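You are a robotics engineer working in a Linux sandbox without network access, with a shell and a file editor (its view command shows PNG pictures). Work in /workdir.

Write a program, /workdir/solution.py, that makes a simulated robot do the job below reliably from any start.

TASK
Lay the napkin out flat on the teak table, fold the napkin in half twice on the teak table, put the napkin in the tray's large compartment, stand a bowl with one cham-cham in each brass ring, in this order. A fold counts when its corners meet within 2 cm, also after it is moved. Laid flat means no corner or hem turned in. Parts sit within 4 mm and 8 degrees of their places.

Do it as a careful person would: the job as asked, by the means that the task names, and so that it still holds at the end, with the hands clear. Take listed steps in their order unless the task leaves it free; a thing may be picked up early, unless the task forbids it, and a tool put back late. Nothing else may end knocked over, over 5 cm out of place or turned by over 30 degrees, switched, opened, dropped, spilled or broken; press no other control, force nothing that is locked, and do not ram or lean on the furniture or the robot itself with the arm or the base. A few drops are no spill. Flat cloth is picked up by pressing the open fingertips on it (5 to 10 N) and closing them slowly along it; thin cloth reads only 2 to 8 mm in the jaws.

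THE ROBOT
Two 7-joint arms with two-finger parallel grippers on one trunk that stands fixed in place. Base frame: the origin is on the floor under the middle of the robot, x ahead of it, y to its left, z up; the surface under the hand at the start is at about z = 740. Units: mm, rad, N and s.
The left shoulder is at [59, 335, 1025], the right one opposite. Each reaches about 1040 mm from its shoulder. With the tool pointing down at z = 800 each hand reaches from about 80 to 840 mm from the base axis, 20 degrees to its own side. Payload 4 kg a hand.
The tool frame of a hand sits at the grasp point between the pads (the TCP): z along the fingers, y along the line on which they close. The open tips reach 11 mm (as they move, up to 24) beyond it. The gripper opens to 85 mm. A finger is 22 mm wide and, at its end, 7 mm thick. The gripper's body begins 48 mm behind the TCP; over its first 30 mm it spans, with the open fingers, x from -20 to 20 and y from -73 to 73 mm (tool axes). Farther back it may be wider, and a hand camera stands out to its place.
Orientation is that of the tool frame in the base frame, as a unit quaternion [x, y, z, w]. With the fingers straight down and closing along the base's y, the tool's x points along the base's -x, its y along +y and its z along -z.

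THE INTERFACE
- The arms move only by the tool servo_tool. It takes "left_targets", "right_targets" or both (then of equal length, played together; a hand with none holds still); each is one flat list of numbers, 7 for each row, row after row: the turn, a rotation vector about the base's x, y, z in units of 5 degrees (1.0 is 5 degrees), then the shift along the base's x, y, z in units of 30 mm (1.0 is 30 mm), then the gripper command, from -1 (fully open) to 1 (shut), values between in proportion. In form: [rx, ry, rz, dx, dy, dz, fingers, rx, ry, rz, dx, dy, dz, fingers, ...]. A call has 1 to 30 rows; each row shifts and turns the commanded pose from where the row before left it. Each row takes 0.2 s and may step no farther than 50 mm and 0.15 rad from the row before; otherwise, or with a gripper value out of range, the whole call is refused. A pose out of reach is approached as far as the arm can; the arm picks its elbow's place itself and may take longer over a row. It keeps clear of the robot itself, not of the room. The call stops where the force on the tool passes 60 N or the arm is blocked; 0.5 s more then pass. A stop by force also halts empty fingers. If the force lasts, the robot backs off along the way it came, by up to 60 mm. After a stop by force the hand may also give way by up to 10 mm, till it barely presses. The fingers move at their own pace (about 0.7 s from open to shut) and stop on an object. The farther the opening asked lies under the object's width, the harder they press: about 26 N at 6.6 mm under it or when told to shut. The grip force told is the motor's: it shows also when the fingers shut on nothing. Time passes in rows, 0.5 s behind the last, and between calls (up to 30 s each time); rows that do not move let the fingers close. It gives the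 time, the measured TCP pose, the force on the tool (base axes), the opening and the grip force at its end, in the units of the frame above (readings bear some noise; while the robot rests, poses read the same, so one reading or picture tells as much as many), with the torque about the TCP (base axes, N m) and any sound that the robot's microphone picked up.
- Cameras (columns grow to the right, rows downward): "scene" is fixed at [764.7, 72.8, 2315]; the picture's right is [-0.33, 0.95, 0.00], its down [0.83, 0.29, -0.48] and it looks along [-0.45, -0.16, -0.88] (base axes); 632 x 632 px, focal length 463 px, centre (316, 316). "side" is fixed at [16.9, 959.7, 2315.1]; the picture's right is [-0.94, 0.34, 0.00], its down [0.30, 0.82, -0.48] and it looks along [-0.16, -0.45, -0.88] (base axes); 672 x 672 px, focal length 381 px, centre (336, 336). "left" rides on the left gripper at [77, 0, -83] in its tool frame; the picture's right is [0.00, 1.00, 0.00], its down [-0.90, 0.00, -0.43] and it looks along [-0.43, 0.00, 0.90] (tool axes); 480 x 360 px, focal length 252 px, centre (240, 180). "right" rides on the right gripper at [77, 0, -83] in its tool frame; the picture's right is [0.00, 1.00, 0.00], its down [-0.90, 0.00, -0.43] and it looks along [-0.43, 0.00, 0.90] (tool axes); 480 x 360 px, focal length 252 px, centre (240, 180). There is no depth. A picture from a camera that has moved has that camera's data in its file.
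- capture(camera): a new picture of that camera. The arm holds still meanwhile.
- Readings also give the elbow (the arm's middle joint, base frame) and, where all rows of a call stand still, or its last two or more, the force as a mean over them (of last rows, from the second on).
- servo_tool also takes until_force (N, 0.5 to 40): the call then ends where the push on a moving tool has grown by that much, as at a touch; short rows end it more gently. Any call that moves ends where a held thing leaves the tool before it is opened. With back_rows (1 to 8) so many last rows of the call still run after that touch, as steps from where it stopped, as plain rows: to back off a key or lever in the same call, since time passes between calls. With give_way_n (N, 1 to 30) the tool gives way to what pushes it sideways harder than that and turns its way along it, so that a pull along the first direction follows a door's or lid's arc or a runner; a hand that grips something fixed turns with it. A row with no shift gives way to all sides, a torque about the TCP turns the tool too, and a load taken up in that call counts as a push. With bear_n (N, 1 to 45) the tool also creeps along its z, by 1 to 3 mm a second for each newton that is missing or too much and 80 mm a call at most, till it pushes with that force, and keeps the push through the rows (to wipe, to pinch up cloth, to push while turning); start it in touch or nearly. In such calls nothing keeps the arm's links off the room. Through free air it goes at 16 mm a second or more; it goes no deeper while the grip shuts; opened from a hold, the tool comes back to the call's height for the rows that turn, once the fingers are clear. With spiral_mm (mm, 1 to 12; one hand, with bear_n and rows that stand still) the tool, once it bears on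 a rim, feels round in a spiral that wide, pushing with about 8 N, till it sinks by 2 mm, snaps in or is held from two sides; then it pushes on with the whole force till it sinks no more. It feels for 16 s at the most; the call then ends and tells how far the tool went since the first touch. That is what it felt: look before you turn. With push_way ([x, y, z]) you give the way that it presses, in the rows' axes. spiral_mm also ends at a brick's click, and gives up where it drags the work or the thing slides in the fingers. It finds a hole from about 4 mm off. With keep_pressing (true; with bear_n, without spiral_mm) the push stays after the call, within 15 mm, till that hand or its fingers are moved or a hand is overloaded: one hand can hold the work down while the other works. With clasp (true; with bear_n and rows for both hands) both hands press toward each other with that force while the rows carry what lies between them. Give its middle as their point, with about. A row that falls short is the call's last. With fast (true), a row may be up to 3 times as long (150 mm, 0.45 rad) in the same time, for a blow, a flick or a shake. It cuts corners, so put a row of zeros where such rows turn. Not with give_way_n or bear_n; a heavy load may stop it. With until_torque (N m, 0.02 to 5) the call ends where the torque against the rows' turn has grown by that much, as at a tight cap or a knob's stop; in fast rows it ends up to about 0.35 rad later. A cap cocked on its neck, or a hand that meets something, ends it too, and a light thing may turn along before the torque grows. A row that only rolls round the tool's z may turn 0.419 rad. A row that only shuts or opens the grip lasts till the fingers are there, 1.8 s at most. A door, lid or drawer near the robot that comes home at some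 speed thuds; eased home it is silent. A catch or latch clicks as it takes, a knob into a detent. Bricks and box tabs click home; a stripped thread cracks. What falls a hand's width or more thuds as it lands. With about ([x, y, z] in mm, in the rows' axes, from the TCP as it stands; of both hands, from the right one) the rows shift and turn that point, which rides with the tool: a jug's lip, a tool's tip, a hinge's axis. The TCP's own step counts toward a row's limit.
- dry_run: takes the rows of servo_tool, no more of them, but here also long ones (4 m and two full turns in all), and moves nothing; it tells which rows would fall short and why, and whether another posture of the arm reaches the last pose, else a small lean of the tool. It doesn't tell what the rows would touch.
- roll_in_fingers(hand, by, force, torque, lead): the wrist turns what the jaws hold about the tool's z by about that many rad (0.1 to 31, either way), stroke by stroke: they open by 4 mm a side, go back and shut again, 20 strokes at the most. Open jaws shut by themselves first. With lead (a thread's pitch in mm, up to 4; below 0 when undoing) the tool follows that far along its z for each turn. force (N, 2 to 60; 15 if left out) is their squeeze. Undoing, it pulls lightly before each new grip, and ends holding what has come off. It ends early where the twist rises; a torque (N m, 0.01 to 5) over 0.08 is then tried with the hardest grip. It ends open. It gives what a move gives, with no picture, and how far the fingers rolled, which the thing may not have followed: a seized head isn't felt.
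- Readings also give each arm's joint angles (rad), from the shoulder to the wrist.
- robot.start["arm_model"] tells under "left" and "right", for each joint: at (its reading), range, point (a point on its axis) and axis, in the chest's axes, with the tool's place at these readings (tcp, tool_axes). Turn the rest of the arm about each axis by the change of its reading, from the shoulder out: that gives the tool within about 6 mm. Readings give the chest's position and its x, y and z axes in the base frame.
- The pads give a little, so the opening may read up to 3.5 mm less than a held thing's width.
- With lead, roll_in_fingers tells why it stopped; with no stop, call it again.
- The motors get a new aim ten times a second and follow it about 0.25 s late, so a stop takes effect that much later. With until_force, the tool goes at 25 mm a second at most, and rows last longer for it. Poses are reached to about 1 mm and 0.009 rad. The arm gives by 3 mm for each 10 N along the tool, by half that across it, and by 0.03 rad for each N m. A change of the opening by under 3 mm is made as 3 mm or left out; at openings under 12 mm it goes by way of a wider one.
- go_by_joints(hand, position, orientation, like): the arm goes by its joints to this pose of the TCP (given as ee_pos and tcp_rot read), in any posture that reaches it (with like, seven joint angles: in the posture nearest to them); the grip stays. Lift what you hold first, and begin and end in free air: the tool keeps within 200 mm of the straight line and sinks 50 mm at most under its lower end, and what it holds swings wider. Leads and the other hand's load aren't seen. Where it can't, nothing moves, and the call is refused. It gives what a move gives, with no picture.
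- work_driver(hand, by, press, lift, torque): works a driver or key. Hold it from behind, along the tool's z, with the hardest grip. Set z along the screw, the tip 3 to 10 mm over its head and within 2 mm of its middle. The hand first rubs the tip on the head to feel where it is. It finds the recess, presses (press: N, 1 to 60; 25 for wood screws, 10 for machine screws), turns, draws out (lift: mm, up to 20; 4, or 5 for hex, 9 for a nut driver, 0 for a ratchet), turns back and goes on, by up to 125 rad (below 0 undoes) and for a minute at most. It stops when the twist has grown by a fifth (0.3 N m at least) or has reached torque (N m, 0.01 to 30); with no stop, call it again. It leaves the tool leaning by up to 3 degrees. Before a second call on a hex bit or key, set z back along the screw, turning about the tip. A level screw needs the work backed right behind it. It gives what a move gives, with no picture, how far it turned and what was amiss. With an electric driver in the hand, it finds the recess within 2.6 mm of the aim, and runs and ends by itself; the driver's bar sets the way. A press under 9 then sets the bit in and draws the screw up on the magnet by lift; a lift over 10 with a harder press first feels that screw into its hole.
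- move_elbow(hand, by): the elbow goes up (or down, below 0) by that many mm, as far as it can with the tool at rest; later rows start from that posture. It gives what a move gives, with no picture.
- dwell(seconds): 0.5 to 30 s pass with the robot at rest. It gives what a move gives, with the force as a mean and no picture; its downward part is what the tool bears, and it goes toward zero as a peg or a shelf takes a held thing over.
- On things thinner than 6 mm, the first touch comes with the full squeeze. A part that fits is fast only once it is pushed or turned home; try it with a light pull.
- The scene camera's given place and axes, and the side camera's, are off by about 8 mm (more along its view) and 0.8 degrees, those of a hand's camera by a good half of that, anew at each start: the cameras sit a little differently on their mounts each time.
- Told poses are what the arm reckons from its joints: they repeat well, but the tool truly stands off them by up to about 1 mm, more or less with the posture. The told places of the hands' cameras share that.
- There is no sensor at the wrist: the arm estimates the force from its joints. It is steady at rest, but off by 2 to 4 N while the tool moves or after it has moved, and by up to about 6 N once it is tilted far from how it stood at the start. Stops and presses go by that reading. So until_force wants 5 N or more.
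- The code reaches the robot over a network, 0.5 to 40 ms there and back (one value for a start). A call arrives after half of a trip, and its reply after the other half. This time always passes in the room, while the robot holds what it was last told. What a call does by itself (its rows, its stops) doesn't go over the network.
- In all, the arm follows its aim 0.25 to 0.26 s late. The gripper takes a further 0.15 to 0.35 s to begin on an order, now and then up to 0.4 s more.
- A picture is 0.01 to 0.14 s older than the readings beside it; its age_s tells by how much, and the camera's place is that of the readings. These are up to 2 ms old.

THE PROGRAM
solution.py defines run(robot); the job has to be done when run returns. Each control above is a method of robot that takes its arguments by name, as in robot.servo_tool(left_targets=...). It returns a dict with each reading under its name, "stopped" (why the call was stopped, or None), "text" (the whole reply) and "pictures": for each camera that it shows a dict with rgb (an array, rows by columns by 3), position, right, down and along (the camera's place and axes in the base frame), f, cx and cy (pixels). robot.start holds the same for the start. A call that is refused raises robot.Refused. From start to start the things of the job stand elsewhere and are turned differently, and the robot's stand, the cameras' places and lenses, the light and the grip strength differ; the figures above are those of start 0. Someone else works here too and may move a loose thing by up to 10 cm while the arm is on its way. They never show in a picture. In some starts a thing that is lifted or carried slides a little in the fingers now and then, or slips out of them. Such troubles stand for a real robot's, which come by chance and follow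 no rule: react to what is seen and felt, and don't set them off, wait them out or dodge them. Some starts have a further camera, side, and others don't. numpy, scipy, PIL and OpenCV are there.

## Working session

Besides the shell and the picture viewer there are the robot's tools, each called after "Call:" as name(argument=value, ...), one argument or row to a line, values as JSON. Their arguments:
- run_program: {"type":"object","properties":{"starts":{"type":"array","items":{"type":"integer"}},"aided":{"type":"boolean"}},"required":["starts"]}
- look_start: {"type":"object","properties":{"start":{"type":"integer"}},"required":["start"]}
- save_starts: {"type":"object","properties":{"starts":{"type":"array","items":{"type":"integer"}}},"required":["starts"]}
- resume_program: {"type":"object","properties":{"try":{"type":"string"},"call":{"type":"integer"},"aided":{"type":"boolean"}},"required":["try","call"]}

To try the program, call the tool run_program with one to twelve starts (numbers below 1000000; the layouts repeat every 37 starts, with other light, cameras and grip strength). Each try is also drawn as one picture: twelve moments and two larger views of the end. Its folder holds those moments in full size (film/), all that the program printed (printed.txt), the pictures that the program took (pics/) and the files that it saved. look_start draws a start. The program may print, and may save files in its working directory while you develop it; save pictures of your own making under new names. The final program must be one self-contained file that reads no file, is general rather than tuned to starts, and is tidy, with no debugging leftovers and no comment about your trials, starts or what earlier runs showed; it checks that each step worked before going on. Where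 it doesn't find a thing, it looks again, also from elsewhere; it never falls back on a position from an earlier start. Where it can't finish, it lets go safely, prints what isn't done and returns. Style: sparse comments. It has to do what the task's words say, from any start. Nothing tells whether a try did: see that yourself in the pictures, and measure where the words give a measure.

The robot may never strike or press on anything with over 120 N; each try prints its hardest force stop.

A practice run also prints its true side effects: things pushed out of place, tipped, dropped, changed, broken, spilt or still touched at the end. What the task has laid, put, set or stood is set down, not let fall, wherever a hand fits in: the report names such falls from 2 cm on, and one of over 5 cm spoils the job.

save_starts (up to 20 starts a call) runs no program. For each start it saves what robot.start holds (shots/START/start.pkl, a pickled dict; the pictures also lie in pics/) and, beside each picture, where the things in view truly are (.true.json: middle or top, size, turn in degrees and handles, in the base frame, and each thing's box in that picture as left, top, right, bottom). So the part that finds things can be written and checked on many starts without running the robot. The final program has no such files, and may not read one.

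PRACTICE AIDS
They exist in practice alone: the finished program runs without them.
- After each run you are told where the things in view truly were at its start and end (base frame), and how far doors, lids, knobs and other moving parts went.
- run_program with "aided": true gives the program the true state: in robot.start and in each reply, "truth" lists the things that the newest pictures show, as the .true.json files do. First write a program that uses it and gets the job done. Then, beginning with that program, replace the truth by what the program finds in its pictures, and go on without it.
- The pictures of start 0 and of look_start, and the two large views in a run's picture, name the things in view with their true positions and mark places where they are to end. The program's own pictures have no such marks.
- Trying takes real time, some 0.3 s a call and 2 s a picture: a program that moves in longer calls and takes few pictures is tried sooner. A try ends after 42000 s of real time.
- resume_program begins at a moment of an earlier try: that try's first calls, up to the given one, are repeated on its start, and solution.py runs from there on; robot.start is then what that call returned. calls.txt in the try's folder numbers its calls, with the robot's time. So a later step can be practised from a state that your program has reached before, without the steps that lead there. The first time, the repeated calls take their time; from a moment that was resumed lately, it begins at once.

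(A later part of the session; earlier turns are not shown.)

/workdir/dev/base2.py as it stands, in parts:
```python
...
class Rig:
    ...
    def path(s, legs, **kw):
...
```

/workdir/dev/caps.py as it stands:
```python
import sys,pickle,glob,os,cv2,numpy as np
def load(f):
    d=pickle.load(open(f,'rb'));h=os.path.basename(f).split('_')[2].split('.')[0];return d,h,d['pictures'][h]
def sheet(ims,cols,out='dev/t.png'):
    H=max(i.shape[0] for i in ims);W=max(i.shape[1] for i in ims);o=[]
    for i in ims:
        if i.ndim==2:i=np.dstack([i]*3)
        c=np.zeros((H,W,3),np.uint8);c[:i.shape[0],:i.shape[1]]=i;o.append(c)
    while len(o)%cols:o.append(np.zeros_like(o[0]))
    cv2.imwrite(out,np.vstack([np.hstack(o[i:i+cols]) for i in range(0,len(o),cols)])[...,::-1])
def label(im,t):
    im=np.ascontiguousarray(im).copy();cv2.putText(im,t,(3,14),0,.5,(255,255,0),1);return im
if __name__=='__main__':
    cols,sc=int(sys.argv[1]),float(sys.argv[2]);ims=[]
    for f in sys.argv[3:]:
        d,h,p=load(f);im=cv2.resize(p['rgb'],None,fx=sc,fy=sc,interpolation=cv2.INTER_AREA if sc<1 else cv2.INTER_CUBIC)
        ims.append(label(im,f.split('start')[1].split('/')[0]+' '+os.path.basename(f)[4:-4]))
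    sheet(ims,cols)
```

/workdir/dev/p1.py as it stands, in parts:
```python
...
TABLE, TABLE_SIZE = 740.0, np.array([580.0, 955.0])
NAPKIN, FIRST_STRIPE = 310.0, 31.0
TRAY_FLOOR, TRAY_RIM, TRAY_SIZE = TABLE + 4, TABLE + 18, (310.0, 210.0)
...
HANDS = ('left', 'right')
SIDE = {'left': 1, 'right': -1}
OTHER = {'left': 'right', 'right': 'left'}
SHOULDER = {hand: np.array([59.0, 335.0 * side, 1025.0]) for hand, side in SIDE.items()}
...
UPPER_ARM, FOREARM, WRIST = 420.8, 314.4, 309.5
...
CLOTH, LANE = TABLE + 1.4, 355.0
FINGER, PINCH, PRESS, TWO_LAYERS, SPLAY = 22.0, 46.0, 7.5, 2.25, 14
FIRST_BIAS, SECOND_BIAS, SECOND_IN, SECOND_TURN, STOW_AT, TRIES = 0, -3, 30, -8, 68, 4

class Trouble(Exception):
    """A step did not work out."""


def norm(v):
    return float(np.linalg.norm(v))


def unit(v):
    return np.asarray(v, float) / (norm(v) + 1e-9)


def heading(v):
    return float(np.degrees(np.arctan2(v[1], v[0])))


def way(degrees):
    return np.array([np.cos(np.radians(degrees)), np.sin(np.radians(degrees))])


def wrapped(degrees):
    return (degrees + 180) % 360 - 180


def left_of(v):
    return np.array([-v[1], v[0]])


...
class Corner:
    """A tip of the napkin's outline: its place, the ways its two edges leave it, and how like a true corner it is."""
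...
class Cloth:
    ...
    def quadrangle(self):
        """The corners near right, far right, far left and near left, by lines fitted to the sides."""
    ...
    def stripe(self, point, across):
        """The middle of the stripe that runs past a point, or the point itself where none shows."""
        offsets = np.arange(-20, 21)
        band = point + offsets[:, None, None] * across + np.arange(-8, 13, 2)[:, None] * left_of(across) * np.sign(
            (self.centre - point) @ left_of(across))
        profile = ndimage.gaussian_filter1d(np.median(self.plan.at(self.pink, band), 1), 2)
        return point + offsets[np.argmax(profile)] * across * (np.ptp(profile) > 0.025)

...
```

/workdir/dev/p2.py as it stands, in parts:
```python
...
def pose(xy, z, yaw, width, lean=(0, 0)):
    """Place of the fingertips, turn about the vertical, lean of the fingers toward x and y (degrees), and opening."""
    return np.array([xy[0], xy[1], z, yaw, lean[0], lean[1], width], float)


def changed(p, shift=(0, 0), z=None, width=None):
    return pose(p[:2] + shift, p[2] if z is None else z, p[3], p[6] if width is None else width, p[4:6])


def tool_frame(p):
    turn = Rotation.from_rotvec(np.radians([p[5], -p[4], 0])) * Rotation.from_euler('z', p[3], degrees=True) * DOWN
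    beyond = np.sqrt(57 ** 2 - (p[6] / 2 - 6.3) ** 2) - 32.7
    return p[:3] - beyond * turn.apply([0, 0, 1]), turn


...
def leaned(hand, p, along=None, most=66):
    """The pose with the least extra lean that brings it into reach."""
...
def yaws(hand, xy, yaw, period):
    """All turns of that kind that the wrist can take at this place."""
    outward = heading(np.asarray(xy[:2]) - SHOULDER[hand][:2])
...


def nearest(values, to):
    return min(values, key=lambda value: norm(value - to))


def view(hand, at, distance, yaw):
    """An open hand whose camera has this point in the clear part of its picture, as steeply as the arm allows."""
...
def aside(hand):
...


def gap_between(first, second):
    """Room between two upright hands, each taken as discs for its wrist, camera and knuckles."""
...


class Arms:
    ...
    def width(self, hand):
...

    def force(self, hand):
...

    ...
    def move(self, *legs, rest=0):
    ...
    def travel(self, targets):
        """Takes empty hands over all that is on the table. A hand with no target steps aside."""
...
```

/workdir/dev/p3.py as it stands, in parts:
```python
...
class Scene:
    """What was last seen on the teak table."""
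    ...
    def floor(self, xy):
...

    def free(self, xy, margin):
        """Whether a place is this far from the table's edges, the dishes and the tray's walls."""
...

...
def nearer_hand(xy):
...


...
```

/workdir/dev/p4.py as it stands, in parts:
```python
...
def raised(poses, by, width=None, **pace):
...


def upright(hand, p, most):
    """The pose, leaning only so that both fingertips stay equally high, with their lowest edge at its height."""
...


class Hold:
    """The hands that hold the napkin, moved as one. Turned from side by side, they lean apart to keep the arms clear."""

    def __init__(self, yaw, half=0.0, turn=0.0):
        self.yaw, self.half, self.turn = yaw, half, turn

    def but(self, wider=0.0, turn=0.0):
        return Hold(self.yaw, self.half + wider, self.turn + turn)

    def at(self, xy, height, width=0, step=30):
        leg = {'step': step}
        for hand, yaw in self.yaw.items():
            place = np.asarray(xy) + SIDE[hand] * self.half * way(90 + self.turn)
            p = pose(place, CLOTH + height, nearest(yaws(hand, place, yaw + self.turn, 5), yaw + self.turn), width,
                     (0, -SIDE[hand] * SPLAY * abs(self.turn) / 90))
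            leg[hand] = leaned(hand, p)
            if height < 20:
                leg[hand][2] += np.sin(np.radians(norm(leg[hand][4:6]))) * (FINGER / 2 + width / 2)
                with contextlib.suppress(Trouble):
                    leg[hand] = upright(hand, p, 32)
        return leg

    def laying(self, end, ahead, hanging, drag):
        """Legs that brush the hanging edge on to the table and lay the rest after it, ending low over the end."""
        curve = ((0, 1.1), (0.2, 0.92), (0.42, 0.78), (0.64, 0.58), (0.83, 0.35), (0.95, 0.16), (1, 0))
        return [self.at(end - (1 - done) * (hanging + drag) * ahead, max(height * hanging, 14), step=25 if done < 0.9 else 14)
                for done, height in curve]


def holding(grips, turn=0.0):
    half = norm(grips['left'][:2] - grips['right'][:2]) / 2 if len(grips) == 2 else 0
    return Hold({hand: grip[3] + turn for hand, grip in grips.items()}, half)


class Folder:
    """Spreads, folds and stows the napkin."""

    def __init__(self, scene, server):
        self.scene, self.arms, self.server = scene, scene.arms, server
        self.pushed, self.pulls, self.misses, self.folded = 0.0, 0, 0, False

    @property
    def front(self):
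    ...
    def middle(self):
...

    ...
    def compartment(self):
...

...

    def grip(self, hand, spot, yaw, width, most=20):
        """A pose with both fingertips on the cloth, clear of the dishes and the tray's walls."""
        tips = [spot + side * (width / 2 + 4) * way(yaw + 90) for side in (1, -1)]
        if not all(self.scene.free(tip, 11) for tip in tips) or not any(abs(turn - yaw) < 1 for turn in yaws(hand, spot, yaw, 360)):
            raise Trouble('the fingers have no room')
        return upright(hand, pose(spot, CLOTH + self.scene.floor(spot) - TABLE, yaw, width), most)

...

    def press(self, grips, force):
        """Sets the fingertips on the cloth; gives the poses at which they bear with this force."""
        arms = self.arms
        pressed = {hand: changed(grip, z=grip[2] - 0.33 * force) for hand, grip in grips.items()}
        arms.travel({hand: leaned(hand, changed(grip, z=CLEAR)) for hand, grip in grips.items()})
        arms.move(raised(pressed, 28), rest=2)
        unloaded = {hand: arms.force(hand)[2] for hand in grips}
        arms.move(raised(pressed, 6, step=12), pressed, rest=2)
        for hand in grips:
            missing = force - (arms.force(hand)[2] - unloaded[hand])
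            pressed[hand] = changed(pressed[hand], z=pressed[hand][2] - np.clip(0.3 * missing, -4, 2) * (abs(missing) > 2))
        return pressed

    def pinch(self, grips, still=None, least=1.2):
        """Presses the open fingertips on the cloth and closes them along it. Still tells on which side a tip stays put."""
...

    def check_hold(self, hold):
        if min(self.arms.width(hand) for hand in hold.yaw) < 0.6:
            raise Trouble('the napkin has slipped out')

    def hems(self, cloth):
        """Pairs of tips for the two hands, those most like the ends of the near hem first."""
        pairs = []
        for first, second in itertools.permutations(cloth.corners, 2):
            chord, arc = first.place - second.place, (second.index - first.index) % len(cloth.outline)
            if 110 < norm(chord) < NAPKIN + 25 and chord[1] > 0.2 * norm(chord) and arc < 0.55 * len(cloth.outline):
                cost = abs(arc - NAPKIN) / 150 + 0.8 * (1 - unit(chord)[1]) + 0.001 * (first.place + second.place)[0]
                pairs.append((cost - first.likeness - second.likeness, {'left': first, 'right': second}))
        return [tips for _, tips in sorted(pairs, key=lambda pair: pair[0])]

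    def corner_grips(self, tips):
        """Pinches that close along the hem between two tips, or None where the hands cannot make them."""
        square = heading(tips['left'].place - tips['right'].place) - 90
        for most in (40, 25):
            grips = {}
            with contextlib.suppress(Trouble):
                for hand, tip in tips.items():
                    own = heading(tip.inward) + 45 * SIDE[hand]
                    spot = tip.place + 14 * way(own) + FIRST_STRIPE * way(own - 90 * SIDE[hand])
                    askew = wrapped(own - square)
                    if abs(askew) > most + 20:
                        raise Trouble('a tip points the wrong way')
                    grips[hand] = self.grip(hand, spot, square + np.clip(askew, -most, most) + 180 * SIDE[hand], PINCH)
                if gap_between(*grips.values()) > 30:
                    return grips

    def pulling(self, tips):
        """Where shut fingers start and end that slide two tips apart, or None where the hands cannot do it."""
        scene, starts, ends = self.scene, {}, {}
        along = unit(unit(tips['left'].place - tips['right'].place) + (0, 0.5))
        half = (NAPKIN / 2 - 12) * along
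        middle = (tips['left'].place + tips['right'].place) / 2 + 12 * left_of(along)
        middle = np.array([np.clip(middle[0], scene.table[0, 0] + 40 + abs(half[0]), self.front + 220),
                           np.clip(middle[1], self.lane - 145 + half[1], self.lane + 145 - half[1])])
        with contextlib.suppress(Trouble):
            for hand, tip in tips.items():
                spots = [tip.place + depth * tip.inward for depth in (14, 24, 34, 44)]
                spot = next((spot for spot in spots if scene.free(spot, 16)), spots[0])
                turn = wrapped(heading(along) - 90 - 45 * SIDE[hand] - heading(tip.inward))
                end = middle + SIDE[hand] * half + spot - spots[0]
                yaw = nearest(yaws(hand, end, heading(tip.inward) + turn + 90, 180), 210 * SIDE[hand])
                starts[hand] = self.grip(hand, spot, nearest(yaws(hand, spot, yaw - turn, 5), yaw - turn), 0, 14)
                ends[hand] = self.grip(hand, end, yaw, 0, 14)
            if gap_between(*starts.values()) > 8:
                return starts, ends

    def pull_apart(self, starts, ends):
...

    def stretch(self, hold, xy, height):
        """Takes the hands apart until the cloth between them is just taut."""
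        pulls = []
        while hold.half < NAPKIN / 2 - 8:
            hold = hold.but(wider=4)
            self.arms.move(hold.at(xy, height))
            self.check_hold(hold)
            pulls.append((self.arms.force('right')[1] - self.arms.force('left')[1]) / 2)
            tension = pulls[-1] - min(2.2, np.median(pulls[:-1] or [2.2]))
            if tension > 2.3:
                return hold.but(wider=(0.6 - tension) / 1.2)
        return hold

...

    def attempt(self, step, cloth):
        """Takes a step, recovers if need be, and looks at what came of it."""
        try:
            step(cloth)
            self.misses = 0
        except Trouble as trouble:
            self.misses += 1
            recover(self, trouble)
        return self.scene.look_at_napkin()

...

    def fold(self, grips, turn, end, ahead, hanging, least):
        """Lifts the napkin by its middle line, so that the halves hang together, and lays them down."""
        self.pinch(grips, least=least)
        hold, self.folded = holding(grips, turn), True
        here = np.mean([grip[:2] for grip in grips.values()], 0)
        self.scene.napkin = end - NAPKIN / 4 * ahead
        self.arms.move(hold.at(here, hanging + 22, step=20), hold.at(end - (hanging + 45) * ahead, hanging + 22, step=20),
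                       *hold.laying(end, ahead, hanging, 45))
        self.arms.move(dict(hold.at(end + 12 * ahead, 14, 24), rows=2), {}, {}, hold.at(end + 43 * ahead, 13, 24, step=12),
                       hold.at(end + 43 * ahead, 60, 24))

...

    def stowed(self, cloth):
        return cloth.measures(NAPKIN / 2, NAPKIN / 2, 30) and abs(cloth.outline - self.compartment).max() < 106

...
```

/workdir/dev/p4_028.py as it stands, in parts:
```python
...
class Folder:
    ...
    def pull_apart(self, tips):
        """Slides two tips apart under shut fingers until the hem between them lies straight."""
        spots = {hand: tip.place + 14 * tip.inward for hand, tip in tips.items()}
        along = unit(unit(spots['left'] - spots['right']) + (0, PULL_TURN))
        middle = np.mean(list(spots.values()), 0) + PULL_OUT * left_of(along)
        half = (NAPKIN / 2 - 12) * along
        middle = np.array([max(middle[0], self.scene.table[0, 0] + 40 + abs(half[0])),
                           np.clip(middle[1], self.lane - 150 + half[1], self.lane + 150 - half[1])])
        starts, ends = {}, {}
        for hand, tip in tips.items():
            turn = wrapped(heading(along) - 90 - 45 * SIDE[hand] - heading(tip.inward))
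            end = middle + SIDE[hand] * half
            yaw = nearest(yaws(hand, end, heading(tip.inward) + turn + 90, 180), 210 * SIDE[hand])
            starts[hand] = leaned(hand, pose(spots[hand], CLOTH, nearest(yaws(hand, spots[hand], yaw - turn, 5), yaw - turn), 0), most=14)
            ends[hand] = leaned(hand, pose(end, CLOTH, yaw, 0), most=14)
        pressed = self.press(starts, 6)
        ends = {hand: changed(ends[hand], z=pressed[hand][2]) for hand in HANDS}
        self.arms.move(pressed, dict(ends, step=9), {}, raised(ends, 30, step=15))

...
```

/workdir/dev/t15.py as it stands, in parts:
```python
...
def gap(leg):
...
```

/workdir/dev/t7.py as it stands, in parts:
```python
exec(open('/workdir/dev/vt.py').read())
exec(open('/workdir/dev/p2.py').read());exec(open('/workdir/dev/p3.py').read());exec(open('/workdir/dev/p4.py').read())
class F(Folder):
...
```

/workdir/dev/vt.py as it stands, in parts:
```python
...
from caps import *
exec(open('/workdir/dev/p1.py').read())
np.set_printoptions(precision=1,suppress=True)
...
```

View /workdir/dev/t.png

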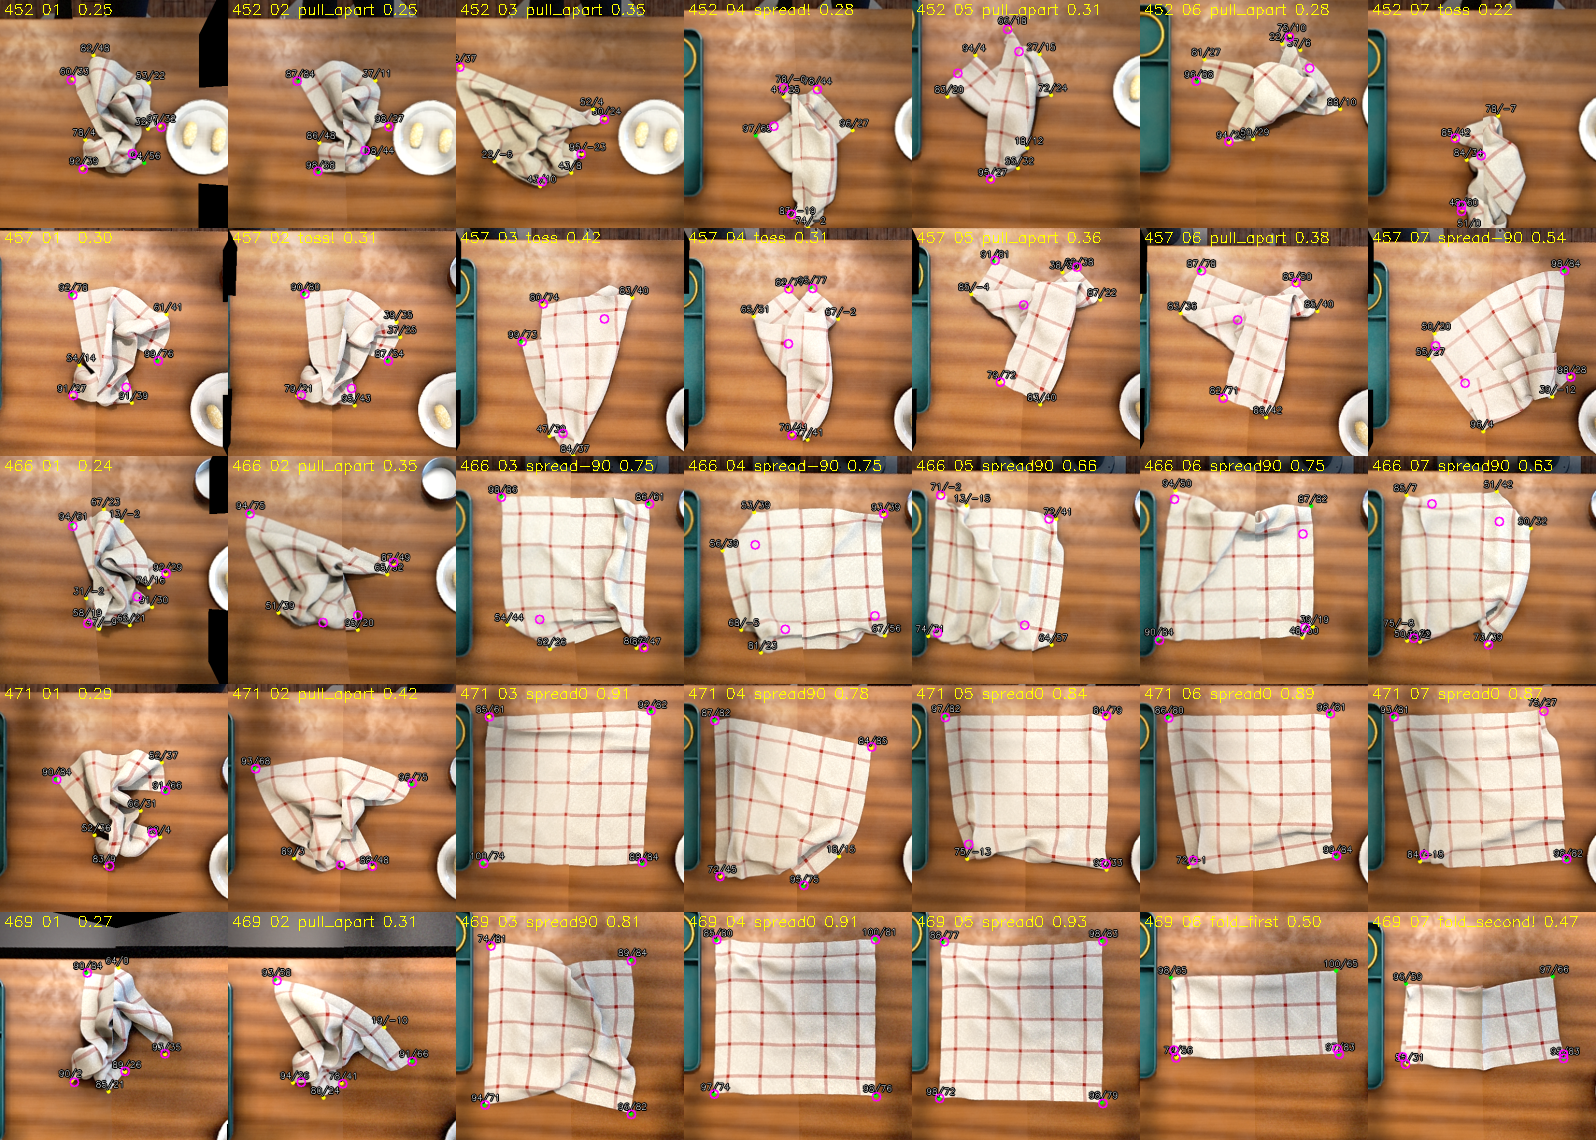

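```bash
cd /workdir && cp dev/p4.py dev/p4_033.py && python3 - <<'E'
s=open('dev/p4.py').read()
def sub(a,b,new):
    global s
    i=s.index(a);j=s.index(b,i);s=s[:i]+new+s[j:]
sub('class Hold:','class Folder:','''class Hold:
    """The hands that hold the napkin, moved as one."""

    def __init__(self, grips):
        self.centre = np.mean([p[:2] for p in grips.values()], 0)
        self.grips = {hand: changed(p, -self.centre) for hand, p in grips.items()}

    def but(self, wider=0.0, turn=0.0, splay=0.0):
        """The same hold, with the hands farther apart, turned, or leaning toward their own sides."""
        spin = np.array([way(turn), way(turn + 90)])
        return Hold({hand: pose((p[:2] + wider * unit(p[:2])) @ spin, 0, p[3] + turn, 0, p[4:6] @ spin - (0, SIDE[hand] * splay))
                     for hand, p in self.grips.items()})

    def at(self, xy, height, width=0, step=30):
        leg = {'step': step}
        for hand, p in self.grips.items():
            p = changed(p, xy, CLOTH + height, width)
            p[3] = nearest(yaws(hand, p, p[3], 5), p[3])
            leg[hand] = leaned(hand, p)
            if height < 20:
                leg[hand][2] += np.sin(np.radians(norm(leg[hand][4:6]))) * (FINGER / 2 + width / 2)
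                with contextlib.suppress(Trouble):
                    leg[hand] = upright(hand, p, 32)
        return leg

    def laying(self, end, ahead, hanging, brush, low):
        """Legs that brush the hanging edge along the table, so that it trails, and lay the rest after it."""
        curve = ((0.85, hanging - 20), (0.62, 0.72 * hanging), (0.42, 0.54 * hanging), (0.26, 0.33 * hanging), (0.15, 0.15 * hanging))
        return [self.at(end - (0.85 * hanging + 15 + brush) * ahead, hanging + 14),
                *(self.at(end - (left * hanging + 15) * ahead, height, step=22) for left, height in curve),
                self.at(end - 15 * ahead, low, step=14), self.at(end, low, step=9)]

    def releasing(self, end, ahead, drag):
        """Legs that set the pinches down, draw the corners out of them, and slide on until the cloth behind is smooth."""
        wide = self.but(wider=26)
        return [self.at(end, -1.5, step=7), {}, *(self.but(wider=width / 2).at(end, -1.5, width) for width in range(7, 43, 7)), {}, {},
                wide.at(end, -1.5, 42, step=4), wide.at(end + drag * ahead, -1.5, 42, step=8), {}, wide.at(end + drag * ahead, 60, 42)]


def by_corners(half, hands=HANDS):
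    return Hold({hand: pose((0, half * SIDE[hand]), 0, 180 * SIDE[hand], 0) for hand in hands})


''')
sub('    def grip(self','    def press(self','''    def grip(self, hand, spot, yaw, width, lean=(0, 0)):
        """A pose with both fingertips on the cloth, clear of the dishes and the tray's walls."""
        tips = [spot + side * (width / 2 + 4) * way(yaw + 90) for side in (1, -1)]
        if not all(self.scene.free(tip, 11) for tip in tips) or not any(abs(turn - yaw) < 1 for turn in yaws(hand, spot, yaw, 360)):
            raise Trouble('the fingers have no room')
        p = pose(spot, CLOTH + self.scene.floor(spot) - TABLE, yaw, width, lean)
        if width:
            return upright(hand, p, 32)
        p = leaned(hand, p, most=30)
        return changed(p, z=p[2] + FINGER / 2 * np.sin(np.radians(norm(p[4:6]))))

''')
sub('    def check_hold','    def hems','')
sub('    def corner_grips','    def pulling','''    def corner_grip(self, hand, tip, yaw):
        """A pinch that closes along the hem from this tip toward the other hand."""
        side = heading(tip.inward) + 45 * SIDE[hand]
        return self.grip(hand, tip.place + 14 * way(side) + FIRST_STRIPE * way(side - 90 * SIDE[hand]), yaw, PINCH)

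    def corner_grips(self, tips):
        """Pinches for two tips, or None where the hands cannot make them."""
        square = heading(tips['left'].place - tips['right'].place) - 90
        askew = {hand: wrapped(heading(tip.inward) + 45 * SIDE[hand] - square) for hand, tip in tips.items()}
        for most in (40, 25):
            with contextlib.suppress(Trouble):
                grips = {hand: self.corner_grip(hand, tip, square + np.clip(askew[hand], -most, most) + 180 * SIDE[hand])
                         for hand, tip in tips.items()}
                if max(map(abs, askew.values())) < most + 20 and gap_between(*grips.values()) > 30:
                    return grips

    def pinch_corners(self, grips):
        self.pinch(grips, {hand: way(grip[3] + 90 * SIDE[hand]) for hand, grip in grips.items()})

''')
s=s.replace("yaw - turn), 0, 14)","yaw - turn), 0)").replace("end, yaw, 0, 14)","end, yaw, 0)")
sub('    def stretch(self','    def attempt','''    def stretch(self, half, xy, height):
        """Takes the hands apart until the cloth between them is just taut."""
        pulls = []
        while half < NAPKIN / 2 - 8:
            half += 4
            self.arms.move(by_corners(half).at(xy, height))
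            if min(map(self.arms.width, HANDS)) < 0.6:
                raise Trouble('the napkin has slipped out')
            pulls.append((self.arms.force('right')[1] - self.arms.force('left')[1]) / 2)
            tension = pulls[-1] - min(2.2, np.median(pulls[:-1] or [2.2]))
            if tension > 2.3:
                return by_corners(half + (0.6 - tension) / 1.2)
        return by_corners(half)

    def spreading(self, hold, turn):
        """Legs that turn the hanging napkin and lay it out with its held hem leading."""
        ahead = way(180 + turn)
        end = self.middle + (NAPKIN / 2 - 34) * ahead
        brush = 110 if turn == 0 else 90 if turn < 0 else 60
        start = end - (0.85 * HANGING + 15 + brush) * ahead
        turned = [hold.but(turn=done * turn, splay=done * 14 * bool(turn)) for done in (0.33, 0.67, 1)]
        legs = [hold.at(self.middle + (k + 1) / 3 * (start - self.middle), NAPKIN + 10, step=22) for k, hold in enumerate(turned)]
        return [*legs, {'rows': 3}, *turned[-1].laying(end, ahead, HANGING, brush, 4), *turned[-1].releasing(end, ahead, 20)]

    def spread(self, grips, turn):
        """Hangs the napkin up by two tips and lays it out. Turned, it lies with a side hem toward the robot."""
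        self.pinch_corners(grips)
        left, right = (self.arms.pose[hand][:2] for hand in HANDS)
        half, self.scene.napkin = np.clip(norm(left - right) / 2 - 6, 72, 93), self.middle
        self.arms.move(by_corners(half).at((0.35 * (left + right)[0] + 0.3 * self.middle[0], self.lane), 150),
                       by_corners(half).at(self.middle, NAPKIN + 20, step=36))
        hold = self.stretch(half, self.middle, NAPKIN + 20)
        try:
            legs = self.spreading(hold, turn)
        except Trouble:
            legs = self.spreading(hold, -turn)
        self.arms.move(*legs)

    def toss(self, cloth):
        """Takes the napkin by its best tip and draws it out, so that it lies in a new way."""
        options = []
        for tip, hand in itertools.product(cloth.corners, HANDS):
            for yaw in yaws(hand, tip.place, heading(tip.inward) + 225 * SIDE[hand], 360):
                with contextlib.suppress(Trouble):
                    options.append((abs(abs(yaw) - 180) / 900 - tip.likeness, {hand: self.corner_grip(hand, tip, yaw)}))
        options = [grips for _, grips in sorted(options, key=lambda option: option[0])]
        for hand, yaw in itertools.product(HANDS, (180, 90)):
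            with contextlib.suppress(Trouble):
                options.append({hand: self.grip(hand, cloth.centre, yaw * SIDE[hand], PINCH)})
        if not options:
            raise Trouble('the napkin offers no place to pinch')
        grips = options[self.misses % len(options)]
        self.pinch_corners(grips)
        self.draw_out(*grips)

    def draw_out(self, hand):
        """Drags the napkin aslant by one tip, so that a hem from it trails toward the other hand."""
        hold, ahead = by_corners(0, [hand]), way(180 - 38 * SIDE[hand])
        end = np.array([self.front + 40, self.lane + 105 * SIDE[hand]])
        self.scene.napkin, self.folded = self.middle + (50, 0), False
        self.arms.move({OTHER[hand]: aside(OTHER[hand]), hand: leaned(hand, changed(self.arms.pose[hand], z=CLOTH + 250))})
        self.arms.move(*hold.laying(end, ahead, 380, 30, 4), *hold.releasing(end, ahead, 10))

    def let_go(self):
        """Lays down cloth that is still held up."""
        arms = self.arms
        hands = [hand for hand, p in arms.pose.items() if p[6] < 1 and arms.width(hand) > 0.6 and p[2] > CLOTH + 40]
        if len(hands) == 1:
            self.draw_out(*hands)
        elif hands:
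            self.scene.napkin = self.middle
            hold = Hold(arms.pose)
            arms.move(hold.at(self.middle + (80, 0), arms.pose['left'][2] - CLOTH), hold.at(self.middle - (100, 0), 14))

    def open_up(self, cloth):
        """Takes one step toward a flat napkin. A hem hangs straight below a true corner, and the next hang is by that hem."""
        for tips in self.hems(cloth)[:4] if self.misses < 2 and not self.folded else ():
            grips, pull = self.corner_grips(tips), self.pulling(tips)
            chord = norm(tips['left'].place - tips['right'].place)
            heaped = cloth.area < 0.5 * NAPKIN ** 2 and chord < 280
            if pull and self.pulls < (heaped if grips else 2):
                self.pulls += 1
                return self.pull_apart(*pull)
            if grips:
                clean = all(tip.clean for tip in tips.values()) or chord > 296 and min(tip.square for tip in tips.values()) > 0.65
                self.pulls, self.straight = 0, self.straight + 1 if clean and self.straight < 2 else 0
                return self.spread(grips, 0 if self.straight else 90 * SIDE[max(HANDS, key=lambda hand: tips[hand].likeness)])
        self.pulls = 0
        self.toss(cloth)

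''')
s=s.replace("self.pushed, self.pulls, self.misses, self.folded = 0.0, 0, 0, False","self.pushed, self.pulls, self.straight, self.misses, self.folded = 0.0, 0, 0, 0, False")
sub('    def fold(self','    def stowed','''    def fold(self, grips, turn, end, ahead, least):
        """Lifts the napkin by its middle line, so that the halves hang together, and lays them down."""
        self.pinch(grips, least=least)
        hold, self.folded, self.scene.napkin = Hold(grips), True, end - NAPKIN / 4 * ahead
        lift, hold = hold.at(hold.centre, HALF_HANGING + 28, step=20), hold.but(turn=turn)
        start, *legs = hold.laying(end, ahead, HALF_HANGING, 110, 13)
        self.arms.move(lift, dict(raised({hand: start[hand] for hand in HANDS}, 14), step=20), {'rows': 4}, start, *legs)
        self.arms.move(dict(hold.at(end + 12 * ahead, 13, 24), rows=2), {}, {}, hold.at(end + 43 * ahead, 12, 24, step=12),
                       hold.at(end + 43 * ahead, 60, 24))

    def fold_first(self, cloth):
        near_right, far_right, far_left, near_left = cloth.quadrangle()
        along = unit(far_right + far_left - near_right - near_left)
        middles = {'left': (near_left + far_left) / 2, 'right': (near_right + far_right) / 2}
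        grips = {}
        for hand, side in SIDE.items():
            yaw = heading(along) + 90 * side
            spot = cloth.stripe(middles[hand] - 15 * way(yaw), along)
            grips[hand] = self.grip(hand, spot + FIRST_BIAS * along, yaw, PINCH)
        self.fold(grips, -heading(along), np.array([self.front + 50, self.lane]), way(180), 1.2)

    def fold_second(self, cloth):
        """The fingertips stand on edge, so that they gather both layers."""
        near_right, far_right, far_left, near_left = cloth.quadrangle()
        ahead = unit(near_right + far_right - far_left - near_left)
        out, far_hand = left_of(ahead), nearer_hand(cloth.centre)
        grips = {}
        for hand, spot, lean, yaw in ((far_hand, (far_right + far_left) / 2 - 22 * out, 18, 180),
                                      (OTHER[far_hand], (near_right + near_left) / 2 + 15 * out, 30, 0)):
            spot = cloth.stripe(spot, ahead) + SECOND_BIAS * ahead + 10 * out
            grips[hand] = self.grip(hand, spot, heading(out) + yaw * SIDE[hand], PINCH, lean * out)
        end = np.array([self.compartment[0] + 8, self.scene.tray[1, 1] + 75])
        self.fold(grips, -heading(out), end, way(-90), 1.2)

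    def stow(self, cloth):
        """Scoops up the second crease and draws the napkin over the rim into the large compartment."""
        corners = cloth.quadrangle()
        crease = unit(corners[1] - corners[0])
        spot, end = corners[:2].mean(0) - 8 * crease + 12 * left_of(crease), self.compartment + (-8, -56)
        hand = min(HANDS, key=lambda hand: max(norm(place - SHOULDER[hand][:2]) for place in (spot, end)))
        grips = {hand: self.grip(hand, spot, heading(crease) + 180 * SIDE[hand], 40) + (0, 0, 0.5, 0, *(7 * left_of(crease)), 0)}
        self.pinch(grips, {hand: left_of(crease)})
        hold, self.scene.napkin = by_corners(0, [hand]), self.compartment
        self.arms.move(hold.at((end[0], self.scene.tray[1, 1]), 42, step=12), hold.at(end + (0, 40), 36, step=16), hold.at(end, 14, step=10))
        self.arms.move(dict(hold.at(end - (0, 10), 14, 24), rows=2), {}, {}, hold.at(end - (0, 24), 20, 24, step=8),
                       hold.at(end - (0, 40), 26, 24, step=8), hold.at(end - (0, 40), 70, 24))

''')
open('dev/p4.py','w').write(s)
s=open('dev/p1.py').read()
sub('FINGER, PINCH','\n\nclass Trouble','''FINGER, PINCH, PRESS = 22.0, 46.0, 7.5
HANGING, HALF_HANGING = 272.0, 136.0
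FIRST_BIAS, SECOND_BIAS, TRIES = 2, 0, 4
''')
open('dev/p1.py','w').write(s)
E
grep -n "hands = \[hand for hand in HANDS if any" -A3 dev/p2.py; cat dev/off.py | head -50; ls runs/033_start466/state* runs/033_start454/state* runs/033_start452/state*
```

```text
113:        hands = [hand for hand in HANDS if any(hand in leg for leg in legs)]
114-        path = [{hand: self.pose[hand] for hand in hands}]
115-        for leg in legs:
116-            start = path[-1]
import sys;sys.path.insert(0,'/workdir/dev')
from vt import *
for p in ('p2','p3','p4'): exec(open(f'/workdir/dev/{p}.py').read())
def folder(run):
    d=pickle.load(open(sorted(glob.glob(run+'/state_*.pkl'))[0],'rb'));sc=Scene(None)
    for k in ('table','tray','plate','bowls','napkin'): setattr(sc,k,d[k])
    return Folder(sc,None)
runs/033_start452/state_22_spread.pkl
runs/033_start452/state_69_toss.pkl
runs/033_start454/state_17_spread.pkl
runs/033_start454/state_36_spread.pkl
runs/033_start454/state_54_spread.pkl
runs/033_start454/state_74_spread.pkl
runs/033_start466/state_14_spread.pkl
runs/033_start466/state_33_spread.pkl
runs/033_start466/state_52_spread.pkl
runs/033_start466/state_71_spread.pkl
runs/033_start466/state_92_spread.pkl
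```

```bash
cd /workdir && cat dev/t15.py | head -40; cat dev/vt.py | head -30; python3 - <<'E'
import json,glob
d=json.load(open(glob.glob('/workdir/shots/13/pics/*scene*.true.json')[0]));print([ (t['name'],t.get('centre') or t.get('top')) for t in (d if isinstance(d,list) else d['things'])])
E
```

```text
exec(open('/workdir/dev/off.py').read())
def chain(hand,p):
    tcp,turn=tool_frame(p);f=turn.apply([0,0,1]);w=tcp-WRIST*f;w0=w-SHOULDER[hand];sp=norm(w0);q=[0,np.arccos(w0[2]/sp)-np.arccos((UPPER_ARM**2+sp**2-FOREARM**2)/(2*UPPER_ARM*sp))]
    d=unit((w-SHOULDER[hand])[:2]);e=SHOULDER[hand]+UPPER_ARM*np.append(np.sin(q[1])*d,np.cos(q[1]))
    pts=[np.linspace(SHOULDER[hand],e,12),np.linspace(e,w,10),np.linspace(w,tcp-70*f,9),[tcp+turn.apply(CAMERA_AT)]]
    return np.vstack(pts)
def gap(leg):
    a,b=chain('left',leg['left']),chain('right',leg['right']);return np.linalg.norm(a[:,None]-b,axis=-1).min()
for tx,ty in ((633,-42),(683,8),(483,8),(483,58),(683,-92),(733,-142),(533,-242),(483,-92),(683,208),(683,308)):
    sc=Scene(None);c=np.array([tx,ty]);sc.table=c+np.outer((-.5,.5),TABLE_SIZE);sc.tray=c+(-100,-308)+np.outer((-.5,.5),TRAY_SIZE);sc.plate=c+(0,240);sc.bowls=[]
    f=Folder(sc,None);out=[]
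    for turn in (0,-90,90):
        for half in (124,135):
            try:
                h=Hold({'left':180,'right':-180},half,turn);legs=[l for l in f.spreading(h) if l]
                top=np.array([f.front+155,f.lane])+(100 if turn else 195)*way(turn);t=Hold(h.yaw,85,turn).at(top,330)
                if half==124: out.append(f"| {turn}: gap {min(map(gap,legs)):.0f} top {gap(t):.0f} lean {max(norm(l[k][4:6]) for l in legs for k in HANDS):.0f} end {legs[-2]['left'][3:6].round()} {legs[-2]['right'][3:6].round()}")
            except Trouble as e: out.append(f'| {turn} {half} X')
    print(tx,ty,*out[1:])
import sys,glob,pickle,os,time
sys.path.insert(0,'/workdir/dev')
from caps import *
exec(open('/workdir/dev/p1.py').read())
np.set_printoptions(precision=1,suppress=True)
_O={}
def offs(s):
    if s not in _O:
        f=f'/workdir/dev/off/{s}.pkl'
        if not os.path.exists(f):
            os.makedirs('/workdir/dev/off',exist_ok=True)
            d=pickle.load(open(f'/workdir/shots/{s}/start.pkl','rb'));pickle.dump({h:mount_offset(d['pictures'][h]) for h in HANDS},open(f,'wb'))
        _O[s]=pickle.load(open(f,'rb'))
    return _O[s]
def shot(f):
    d,h,p=load(f)
    o=d['offsets'] if 'offsets' in d else offs(int(f.split('start')[1].split('/')[0]))
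    T={}
    for t in d.get('truth',[]):T.setdefault(t['name'],[]).append(t)
    return Shot(p,o[h]),T
def px(plan,p): return tuple(int(round(v)) for v in ((np.array(p[:2])-plan.origin)/plan.scale)[::-1])
def img(plan): return np.ascontiguousarray((255*np.clip(plan.rgb/max(np.percentile(plan.rgb,99),1),0,1)**.8).astype('u1'))
def draw(c,T=None):
    im=img(c.plan)
    for p in c.outline[::3]: cv2.circle(im,px(c.plan,p),0,(0,255,255),-1)
    for k in c.corners:
        u=px(c.plan,k.place);cv2.circle(im,u,3,(0,255,0) if k.clean else (255,255,0),-1)
        cv2.putText(im,f'{k.square*100:.0f}/{k.pattern*100:.0f}',px(c.plan,k.place-16*k.inward+[4,-18]),0,.4,(255,255,255),1)
    if T and 'napkin' in T:
        for q in T['napkin'][0]['own_corners']: cv2.circle(im,px(c.plan,q),5,(255,0,255),1)
[('napkin', [624.0, 314.0, 763.0]), ('teak table', [683.0, 308.0, 740.0]), ("tray's large compartment", [634.0, 0.0, 744.0]), ('steel katori bowl', [487.0, 676.0, 754.0]), ('coconut cham-cham', [716.0, 561.0, 755.0]), ('steel katori bowl', [477.0, 558.0, 754.0]), ('coconut cham-cham', [739.0, 511.0, 755.0]), ('teal tray', [583.0, 0.0, 749.0])]
```

```bash
cd /workdir && cat > dev/t17.py <<'E'
src=open('/workdir/dev/t15.py').read().split('for tx,ty')[0];exec(src)
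import json
class FakeArms(Arms):
    def __init__(s): s.pose={h:aside(h) for h in HANDS};s.reading={h+'_joint angles':[0]*7 for h in HANDS};s.reset()
    def reset(s): s.gap=999;s.lean=0;s.step=0;s.rows=0;s.bad=0;s.low=0
    def width(s,h): return 2.0
    def force(s,h): return np.array([0,0,7.5*(s.pose[h][2]<746)])
    def play(s,path):
        s.rows+=len(path)+1.5
        for a,b in zip(path,path[1:]):
            s.pose.update(b);s.gap=min(s.gap,gap(s.pose))
            for h in b:
                s.step=max(s.step,norm(tool_frame(a[h])[0]-tool_frame(b[h])[0]),50/.15*(tool_frame(a[h])[1]*tool_frame(b[h])[1].inv()).magnitude())
                if b[h][6]<60: s.lean=max(s.lean,norm(b[h][4:6]));s.low=max(s.low,norm(b[h][4:6])*(b[h][2]<755))
                tcp,turn=tool_frame(b[h]);s.bad=max(s.bad,norm(tcp-WRIST*turn.apply([0,0,1])-SHOULDER[h]))
class Rect:
    def __init__(s,c,hx,hy): s.centre=np.array(c,float);s.q=s.centre+np.array([(-hx,-hy),(hx,-hy),(hx,hy),(-hx,hy)])
    def quadrangle(s): return s.q
    def stripe(s,p,a): return p
    def tips(s): return {'left':Corner(0,s.q[3],way(-90),way(0)),'right':Corner(1,s.q[0],way(0),way(90))}
tables=set()
for k in range(37):
    d=json.load(open(glob.glob(f'/workdir/shots/{k}/pics/*scene*.true.json')[0]));d=d if isinstance(d,list) else d['things']
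    tables|={tuple((t.get('centre') or t.get('top'))[:2]) for t in d if t['name']=='teak table'}
for c in sorted(tables):
    c=np.array(c);arms=FakeArms();sc=Scene(arms);sc.table=c+np.outer((-.5,.5),TABLE_SIZE);sc.tray=c+(-100,-308)+np.outer((-.5,.5),TRAY_SIZE);sc.plate=c+(0,260);sc.bowls=[]
    f=Folder(sc,None);out=[];flat=Rect(f.middle,155,155)
    f.stretch=lambda half,xy,h:by_corners(114)
    def draw(h):
        f.pinch_corners({h:f.corner_grips(flat.tips())[h]});f.draw_out(h)
    for name,job in dict(s0=lambda:f.spread(f.corner_grips(flat.tips()),0),sR=lambda:f.spread(f.corner_grips(flat.tips()),-90),sL=lambda:f.spread(f.corner_grips(flat.tips()),90),
        dL=lambda:draw('left'),dR=lambda:draw('right'),f1=lambda:f.fold_first(flat),f2=lambda:f.fold_second(Rect((f.front+105,f.lane),80,158)),st=lambda:f.stow(Rect((f.compartment[0],sc.tray[1,1]+135),80,80))).items():
        sc.look_pair=None;arms.travel({h:view(h,np.array([f.middle[0],f.lane+95*sd,TABLE]),340,90*sd) for h,sd in SIDE.items()});arms.reset()
        try: job();out.append(f'{name} g{arms.gap:.0f} l{arms.lean:.0f}/{arms.low:.0f}'+(f' STEP{arms.step:.0f}' if arms.step>49.5 else '')+(f' FAR{arms.bad:.0f}' if arms.bad>726 else ''))
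        except Exception as e: out.append(f'{name} X {str(e)[-22:]}')
    print(c.astype(int),'|'.join(out))
E
python3 dev/t17.py
```

```text
[483 -92] s0 g178 l16/0|sR g178 l36/14|sL g178 l14/14|dL g216 l36/0|dR g224 l18/0|f1 g126 l2/0|f2 g122 l30/30|st g226 l8/7
[483 -42] s0 g178 l14/0|sR g178 l30/14|sL g178 l17/14|dL g220 l32/0|dR g221 l22/0|f1 g126 l2/0|f2 g128 l30/30|st g222 l8/7
[483   8] s0 g178 l10/0|sR g178 l26/14|sL g178 l20/14|dL g224 l28/0|dR g225 l26/0|f1 g126 l2/0|f2 g128 l30/30|st g227 l8/7
[483  58] s0 g178 l12/0|sR g178 l20/14|sL g178 l26/14|dL g220 l22/0|dR g221 l30/0|f1 g126 l2/0|f2 g128 l30/30|st g222 l8/7
[ 533 -242] s0 g178 l28/2|sR g178 l56/14|sL g128 l14/14|dL g203 l54/0|dR g227 l8/2|f1 g126 l2/2|f2 g106 l37/30|st g228 l8/7
[533 -42] s0 g178 l14/0|sR g178 l30/14|sL g178 l17/14|dL g220 l32/0|dR g221 l22/0|f1 g126 l2/0|f2 g128 l30/30|st g223 l8/7
[533   8] s0 g178 l10/0|sR g178 l26/14|sL g178 l20/14|dL g224 l28/0|dR g225 l26/0|f1 g126 l2/0|f2 g128 l30/30|st g227 l8/7
[533  58] s0 g178 l12/0|sR g178 l20/14|sL g178 l26/14|dL g220 l22/0|dR g221 l30/0|f1 g126 l2/0|f2 g128 l30/30|st g223 l8/7
[ 583 -142] s0 g178 l24/0|sR g178 l46/14|sL g178 l14/14|dL g212 l44/0|dR g228 l18/0|f1 g126 l2/0|f2 g128 l30/30|st g229 l8/7
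[583 -92] s0 g178 l20/0|sR g178 l40/14|sL g178 l17/14|dL g216 l40/0|dR g224 l22/0|f1 g126 l2/0|f2 g128 l30/30|st g226 l8/7
[583 -42] s0 g178 l18/0|sR g178 l34/14|sL g178 l20/14|dL g220 l34/0|dR g221 l26/0|f1 g126 l2/0|f2 g128 l30/30|st g223 l8/7
[ 633 -142] s0 g178 l30/0|sR g178 l52/14|sL g178 l18/14|dL g212 l50/0|dR g221 l24/0|f1 g126 l4/0|f2 g128 l31/30|st g223 l8/7
[633 -92] s0 g178 l28/0|sR g178 l43/14|sL g178 l21/14|dL g216 l46/0|dR g225 l28/0|f1 g126 l2/0|f2 g128 l30/30|st g226 l8/7
[633 -42] s0 g178 l24/0|sR g178 l39/14|sL g178 l25/14|dL g220 l40/0|dR g221 l32/0|f1 g126 l2/0|f2 g128 l30/30|st g223 l8/7
[683 -92] s0 g178 l34/0|sR g175 l51/14|sL g178 l26/14|dL g217 l52/0|dR g225 l34/0|f1 g126 l8/0|f2 g117 l30/30|st g227 l8/7
[683   8] s0 g178 l30/0|sR g178 l39/14|sL g178 l35/14|dL g218 l42/0|dR g218 l42/0|f1 g126 l2/0|f2 g121 l30/30|st g220 l8/7
[683 208] s0 g178 l40/0|sR g154 l22/14|sL g170 l59/26|dL g224 l28/0|dR g209 l62/0|f1 g126 l14/0|f2 g125 l37/30|st g212 l8/7
[683 308] s0 g186 l50/0|sR g159 l32/32|sL g159 l32/32|dL g237 l24/0|dR X the right hand's reach|f1 g130 l23/2|f2 g130 l50/30|st g225 l7/7
[ 733 -142] s0 g178 l46/0|sR g160 l65/46|sL g150 l29/14|dL g213 l64/0|dR g222 l38/0|f1 g126 l18/0|f2 g98 l58/30|st g223 l8/7
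```

```bash
cd /workdir && cat > dev/t18.py <<'E'
exec(open('/workdir/dev/t17.py').read().split('tables=set()')[0])
for c in ((733,-142),(533,-242),(683,308)):
    c=np.array(c);arms=FakeArms();sc=Scene(arms);sc.table=c+np.outer((-.5,.5),TABLE_SIZE);sc.tray=c+(-100,-308)+np.outer((-.5,.5),TRAY_SIZE);sc.plate=c+(0,260);sc.bowls=[]
    f=Folder(sc,None);mv=arms.move
    def move(*legs,**k):
        for l in legs:
            mv(l)
            if 'left' in l and l['left'][6]==0: print(arms.pose['left'][:6].round(),arms.pose['right'][:6].round(),round(gap(arms.pose)))
    arms.move=move;f.pinch=lambda g,**k:(arms.pose.update(g),print(c,g))
    f.fold_second(Rect((f.front+105,f.lane),80,158))
E
python3 dev/t18.py
```

```text
[ 733 -142] {'right': array([ 651. , -155. ,  744.8, -180. ,   18. ,    0. ,   46. ]), 'left': array([ 528. , -155. ,  746.9,    0. ,   30. ,    0. ,   46. ])}
[ 528. -155.  905.    0.   30.    0.] [ 651. -155.  905. -180.   18.    0.] 125
[629. -29. 905.   0.  30.   0.] [ 753.  -29.  905. -180.   18.    0.] 98Traceback (most recent call last):
  File "/workdir/dev/t18.py", line 10, in <module>
    f.fold_second(Rect((f.front+105,f.lane),80,158))
    ~~~~~~~~~~~~~^^^^^^^^^^^^^^^^^^^^^^^^^^^^^^^^^^^
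  File "<string>", line 340, in fold_second
  File "<string>", line 314, in fold
  File "/workdir/dev/t18.py", line 7, in move
    mv(l)
    ~~^^^
  File "<string>", line 118, in move
ValueError: max() iterable argument is empty
```

```bash
cd /workdir && sed -i "s/            mv(l)/            mv(l) if 'left' in l else 0/" dev/t18.py && python3 dev/t18.py | cut -c1-150
```

```text
[ 733 -142] {'right': array([ 651. , -155. ,  744.8, -180. ,   18. ,    0. ,   46. ]), 'left': array([ 528. , -155. ,  746.9,    0. ,   30. ,    0. , 
[ 528. -155.  905.    0.   30.    0.] [ 651. -155.  905. -180.   18.    0.] 125
[629. -29. 905.   0.  30.   0.] [ 753.  -29.  905. -180.   18.    0.] 98
[629. -29. 891.   0.  30.   0.] [ 753.  -29.  891. -180.   18.    0.] 101
[ 629. -139.  857.    0.   30.    0.] [ 753. -139.  857. -180.   18.    0.] 109
[ 629. -171.  839.    0.   30.    0.] [ 753. -171.  839. -180.   18.    0.] 114
[ 629. -198.  815.    0.   30.    0.] [ 753. -198.  815. -180.   18.    0.] 121
[ 629. -220.  786.    0.   30.    0.] [ 753. -220.  786. -180.   18.    0.] 129
[ 629. -235.  762.    0.   30.    0.] [ 753. -235.  762. -180.   18.    0.] 136
[ 629. -255.  760.    0.   30.    0.] [ 753. -255.  758. -180.   18.    0.] 135
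[ 629. -270.  761.    0.   36.    0.] [ 753. -270.  758. -180.   18.    0.] 145
[ 533 -242] {'right': array([ 473. , -255. ,  744.8, -180. ,   18. ,    0. ,   46. ]), 'left': array([ 350. , -255. ,  746.9,    0. ,   30. ,    0. , 
[ 350. -255.  905.    0.   30.    0.] [ 473. -255.  905. -180.   18.    0.] 111
[ 429. -129.  905.    0.   30.    0.] [ 553. -129.  905. -180.   18.    0.] 137
[ 429. -129.  891.    0.   30.    0.] [ 553. -129.  891. -180.   18.    0.] 137
[ 429. -239.  857.    0.   30.    0.] [ 553. -239.  857. -180.   18.    0.] 137
[ 429. -271.  839.    0.   30.    0.] [ 553. -271.  839. -180.   18.    0.] 137
[ 429. -298.  815.    0.   30.    0.] [ 553. -298.  815. -180.   18.    0.] 136
[ 429. -320.  786.    0.   30.    0.] [ 553. -320.  786. -180.   18.    0.] 135
[ 429. -335.  762.    0.   30.    0.] [ 553. -335.  762. -180.   18.    0.] 135
[ 429. -355.  761.    0.   34.    0.] [ 553. -355.  758. -180.   18.    0.] 124
[ 429. -370.  760.    0.   32.   -4.] [ 553. -370.  758. -180.   18.    0.] 132
[683 308] {'left': array([601. , 295. , 744.8, 180. ,  18. ,   0. ,  46. ]), 'right': array([478. , 295. , 746.9,   0. ,  30. ,   0. ,  46. ])}
[601. 295. 905. 180.  18.   0.] [478. 295. 905.   0.  30.   0.] 131
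[703. 421. 905. 180.  18.   0.] [579. 421. 905.   0.  45.  21.] 163
[703. 421. 891. 180.  18.   0.] [579. 421. 891.   0.  45.  21.] 163
[703. 311. 857. 180.  18.   0.] [579. 311. 857.   0.  34.   5.] 143
[703. 279. 839. 180.  18.   0.] [579. 279. 839.   0.  31.   2.] 138
[703. 252. 815. 180.  18.   0.] [579. 252. 815.   0.  30.   0.] 137
[703. 230. 786. 180.  18.   0.] [579. 230. 786.   0.  30.   0.] 137
[703. 215. 762. 180.  18.   0.] [579. 215. 762.   0.  30.   0.] 137
[703. 195. 758. 180.  18.   0.] [579. 195. 760.   0.  30.   0.] 136
[703. 180. 758. 180.  18.   0.] [579. 180. 760.   0.  30.   0.] 136
```

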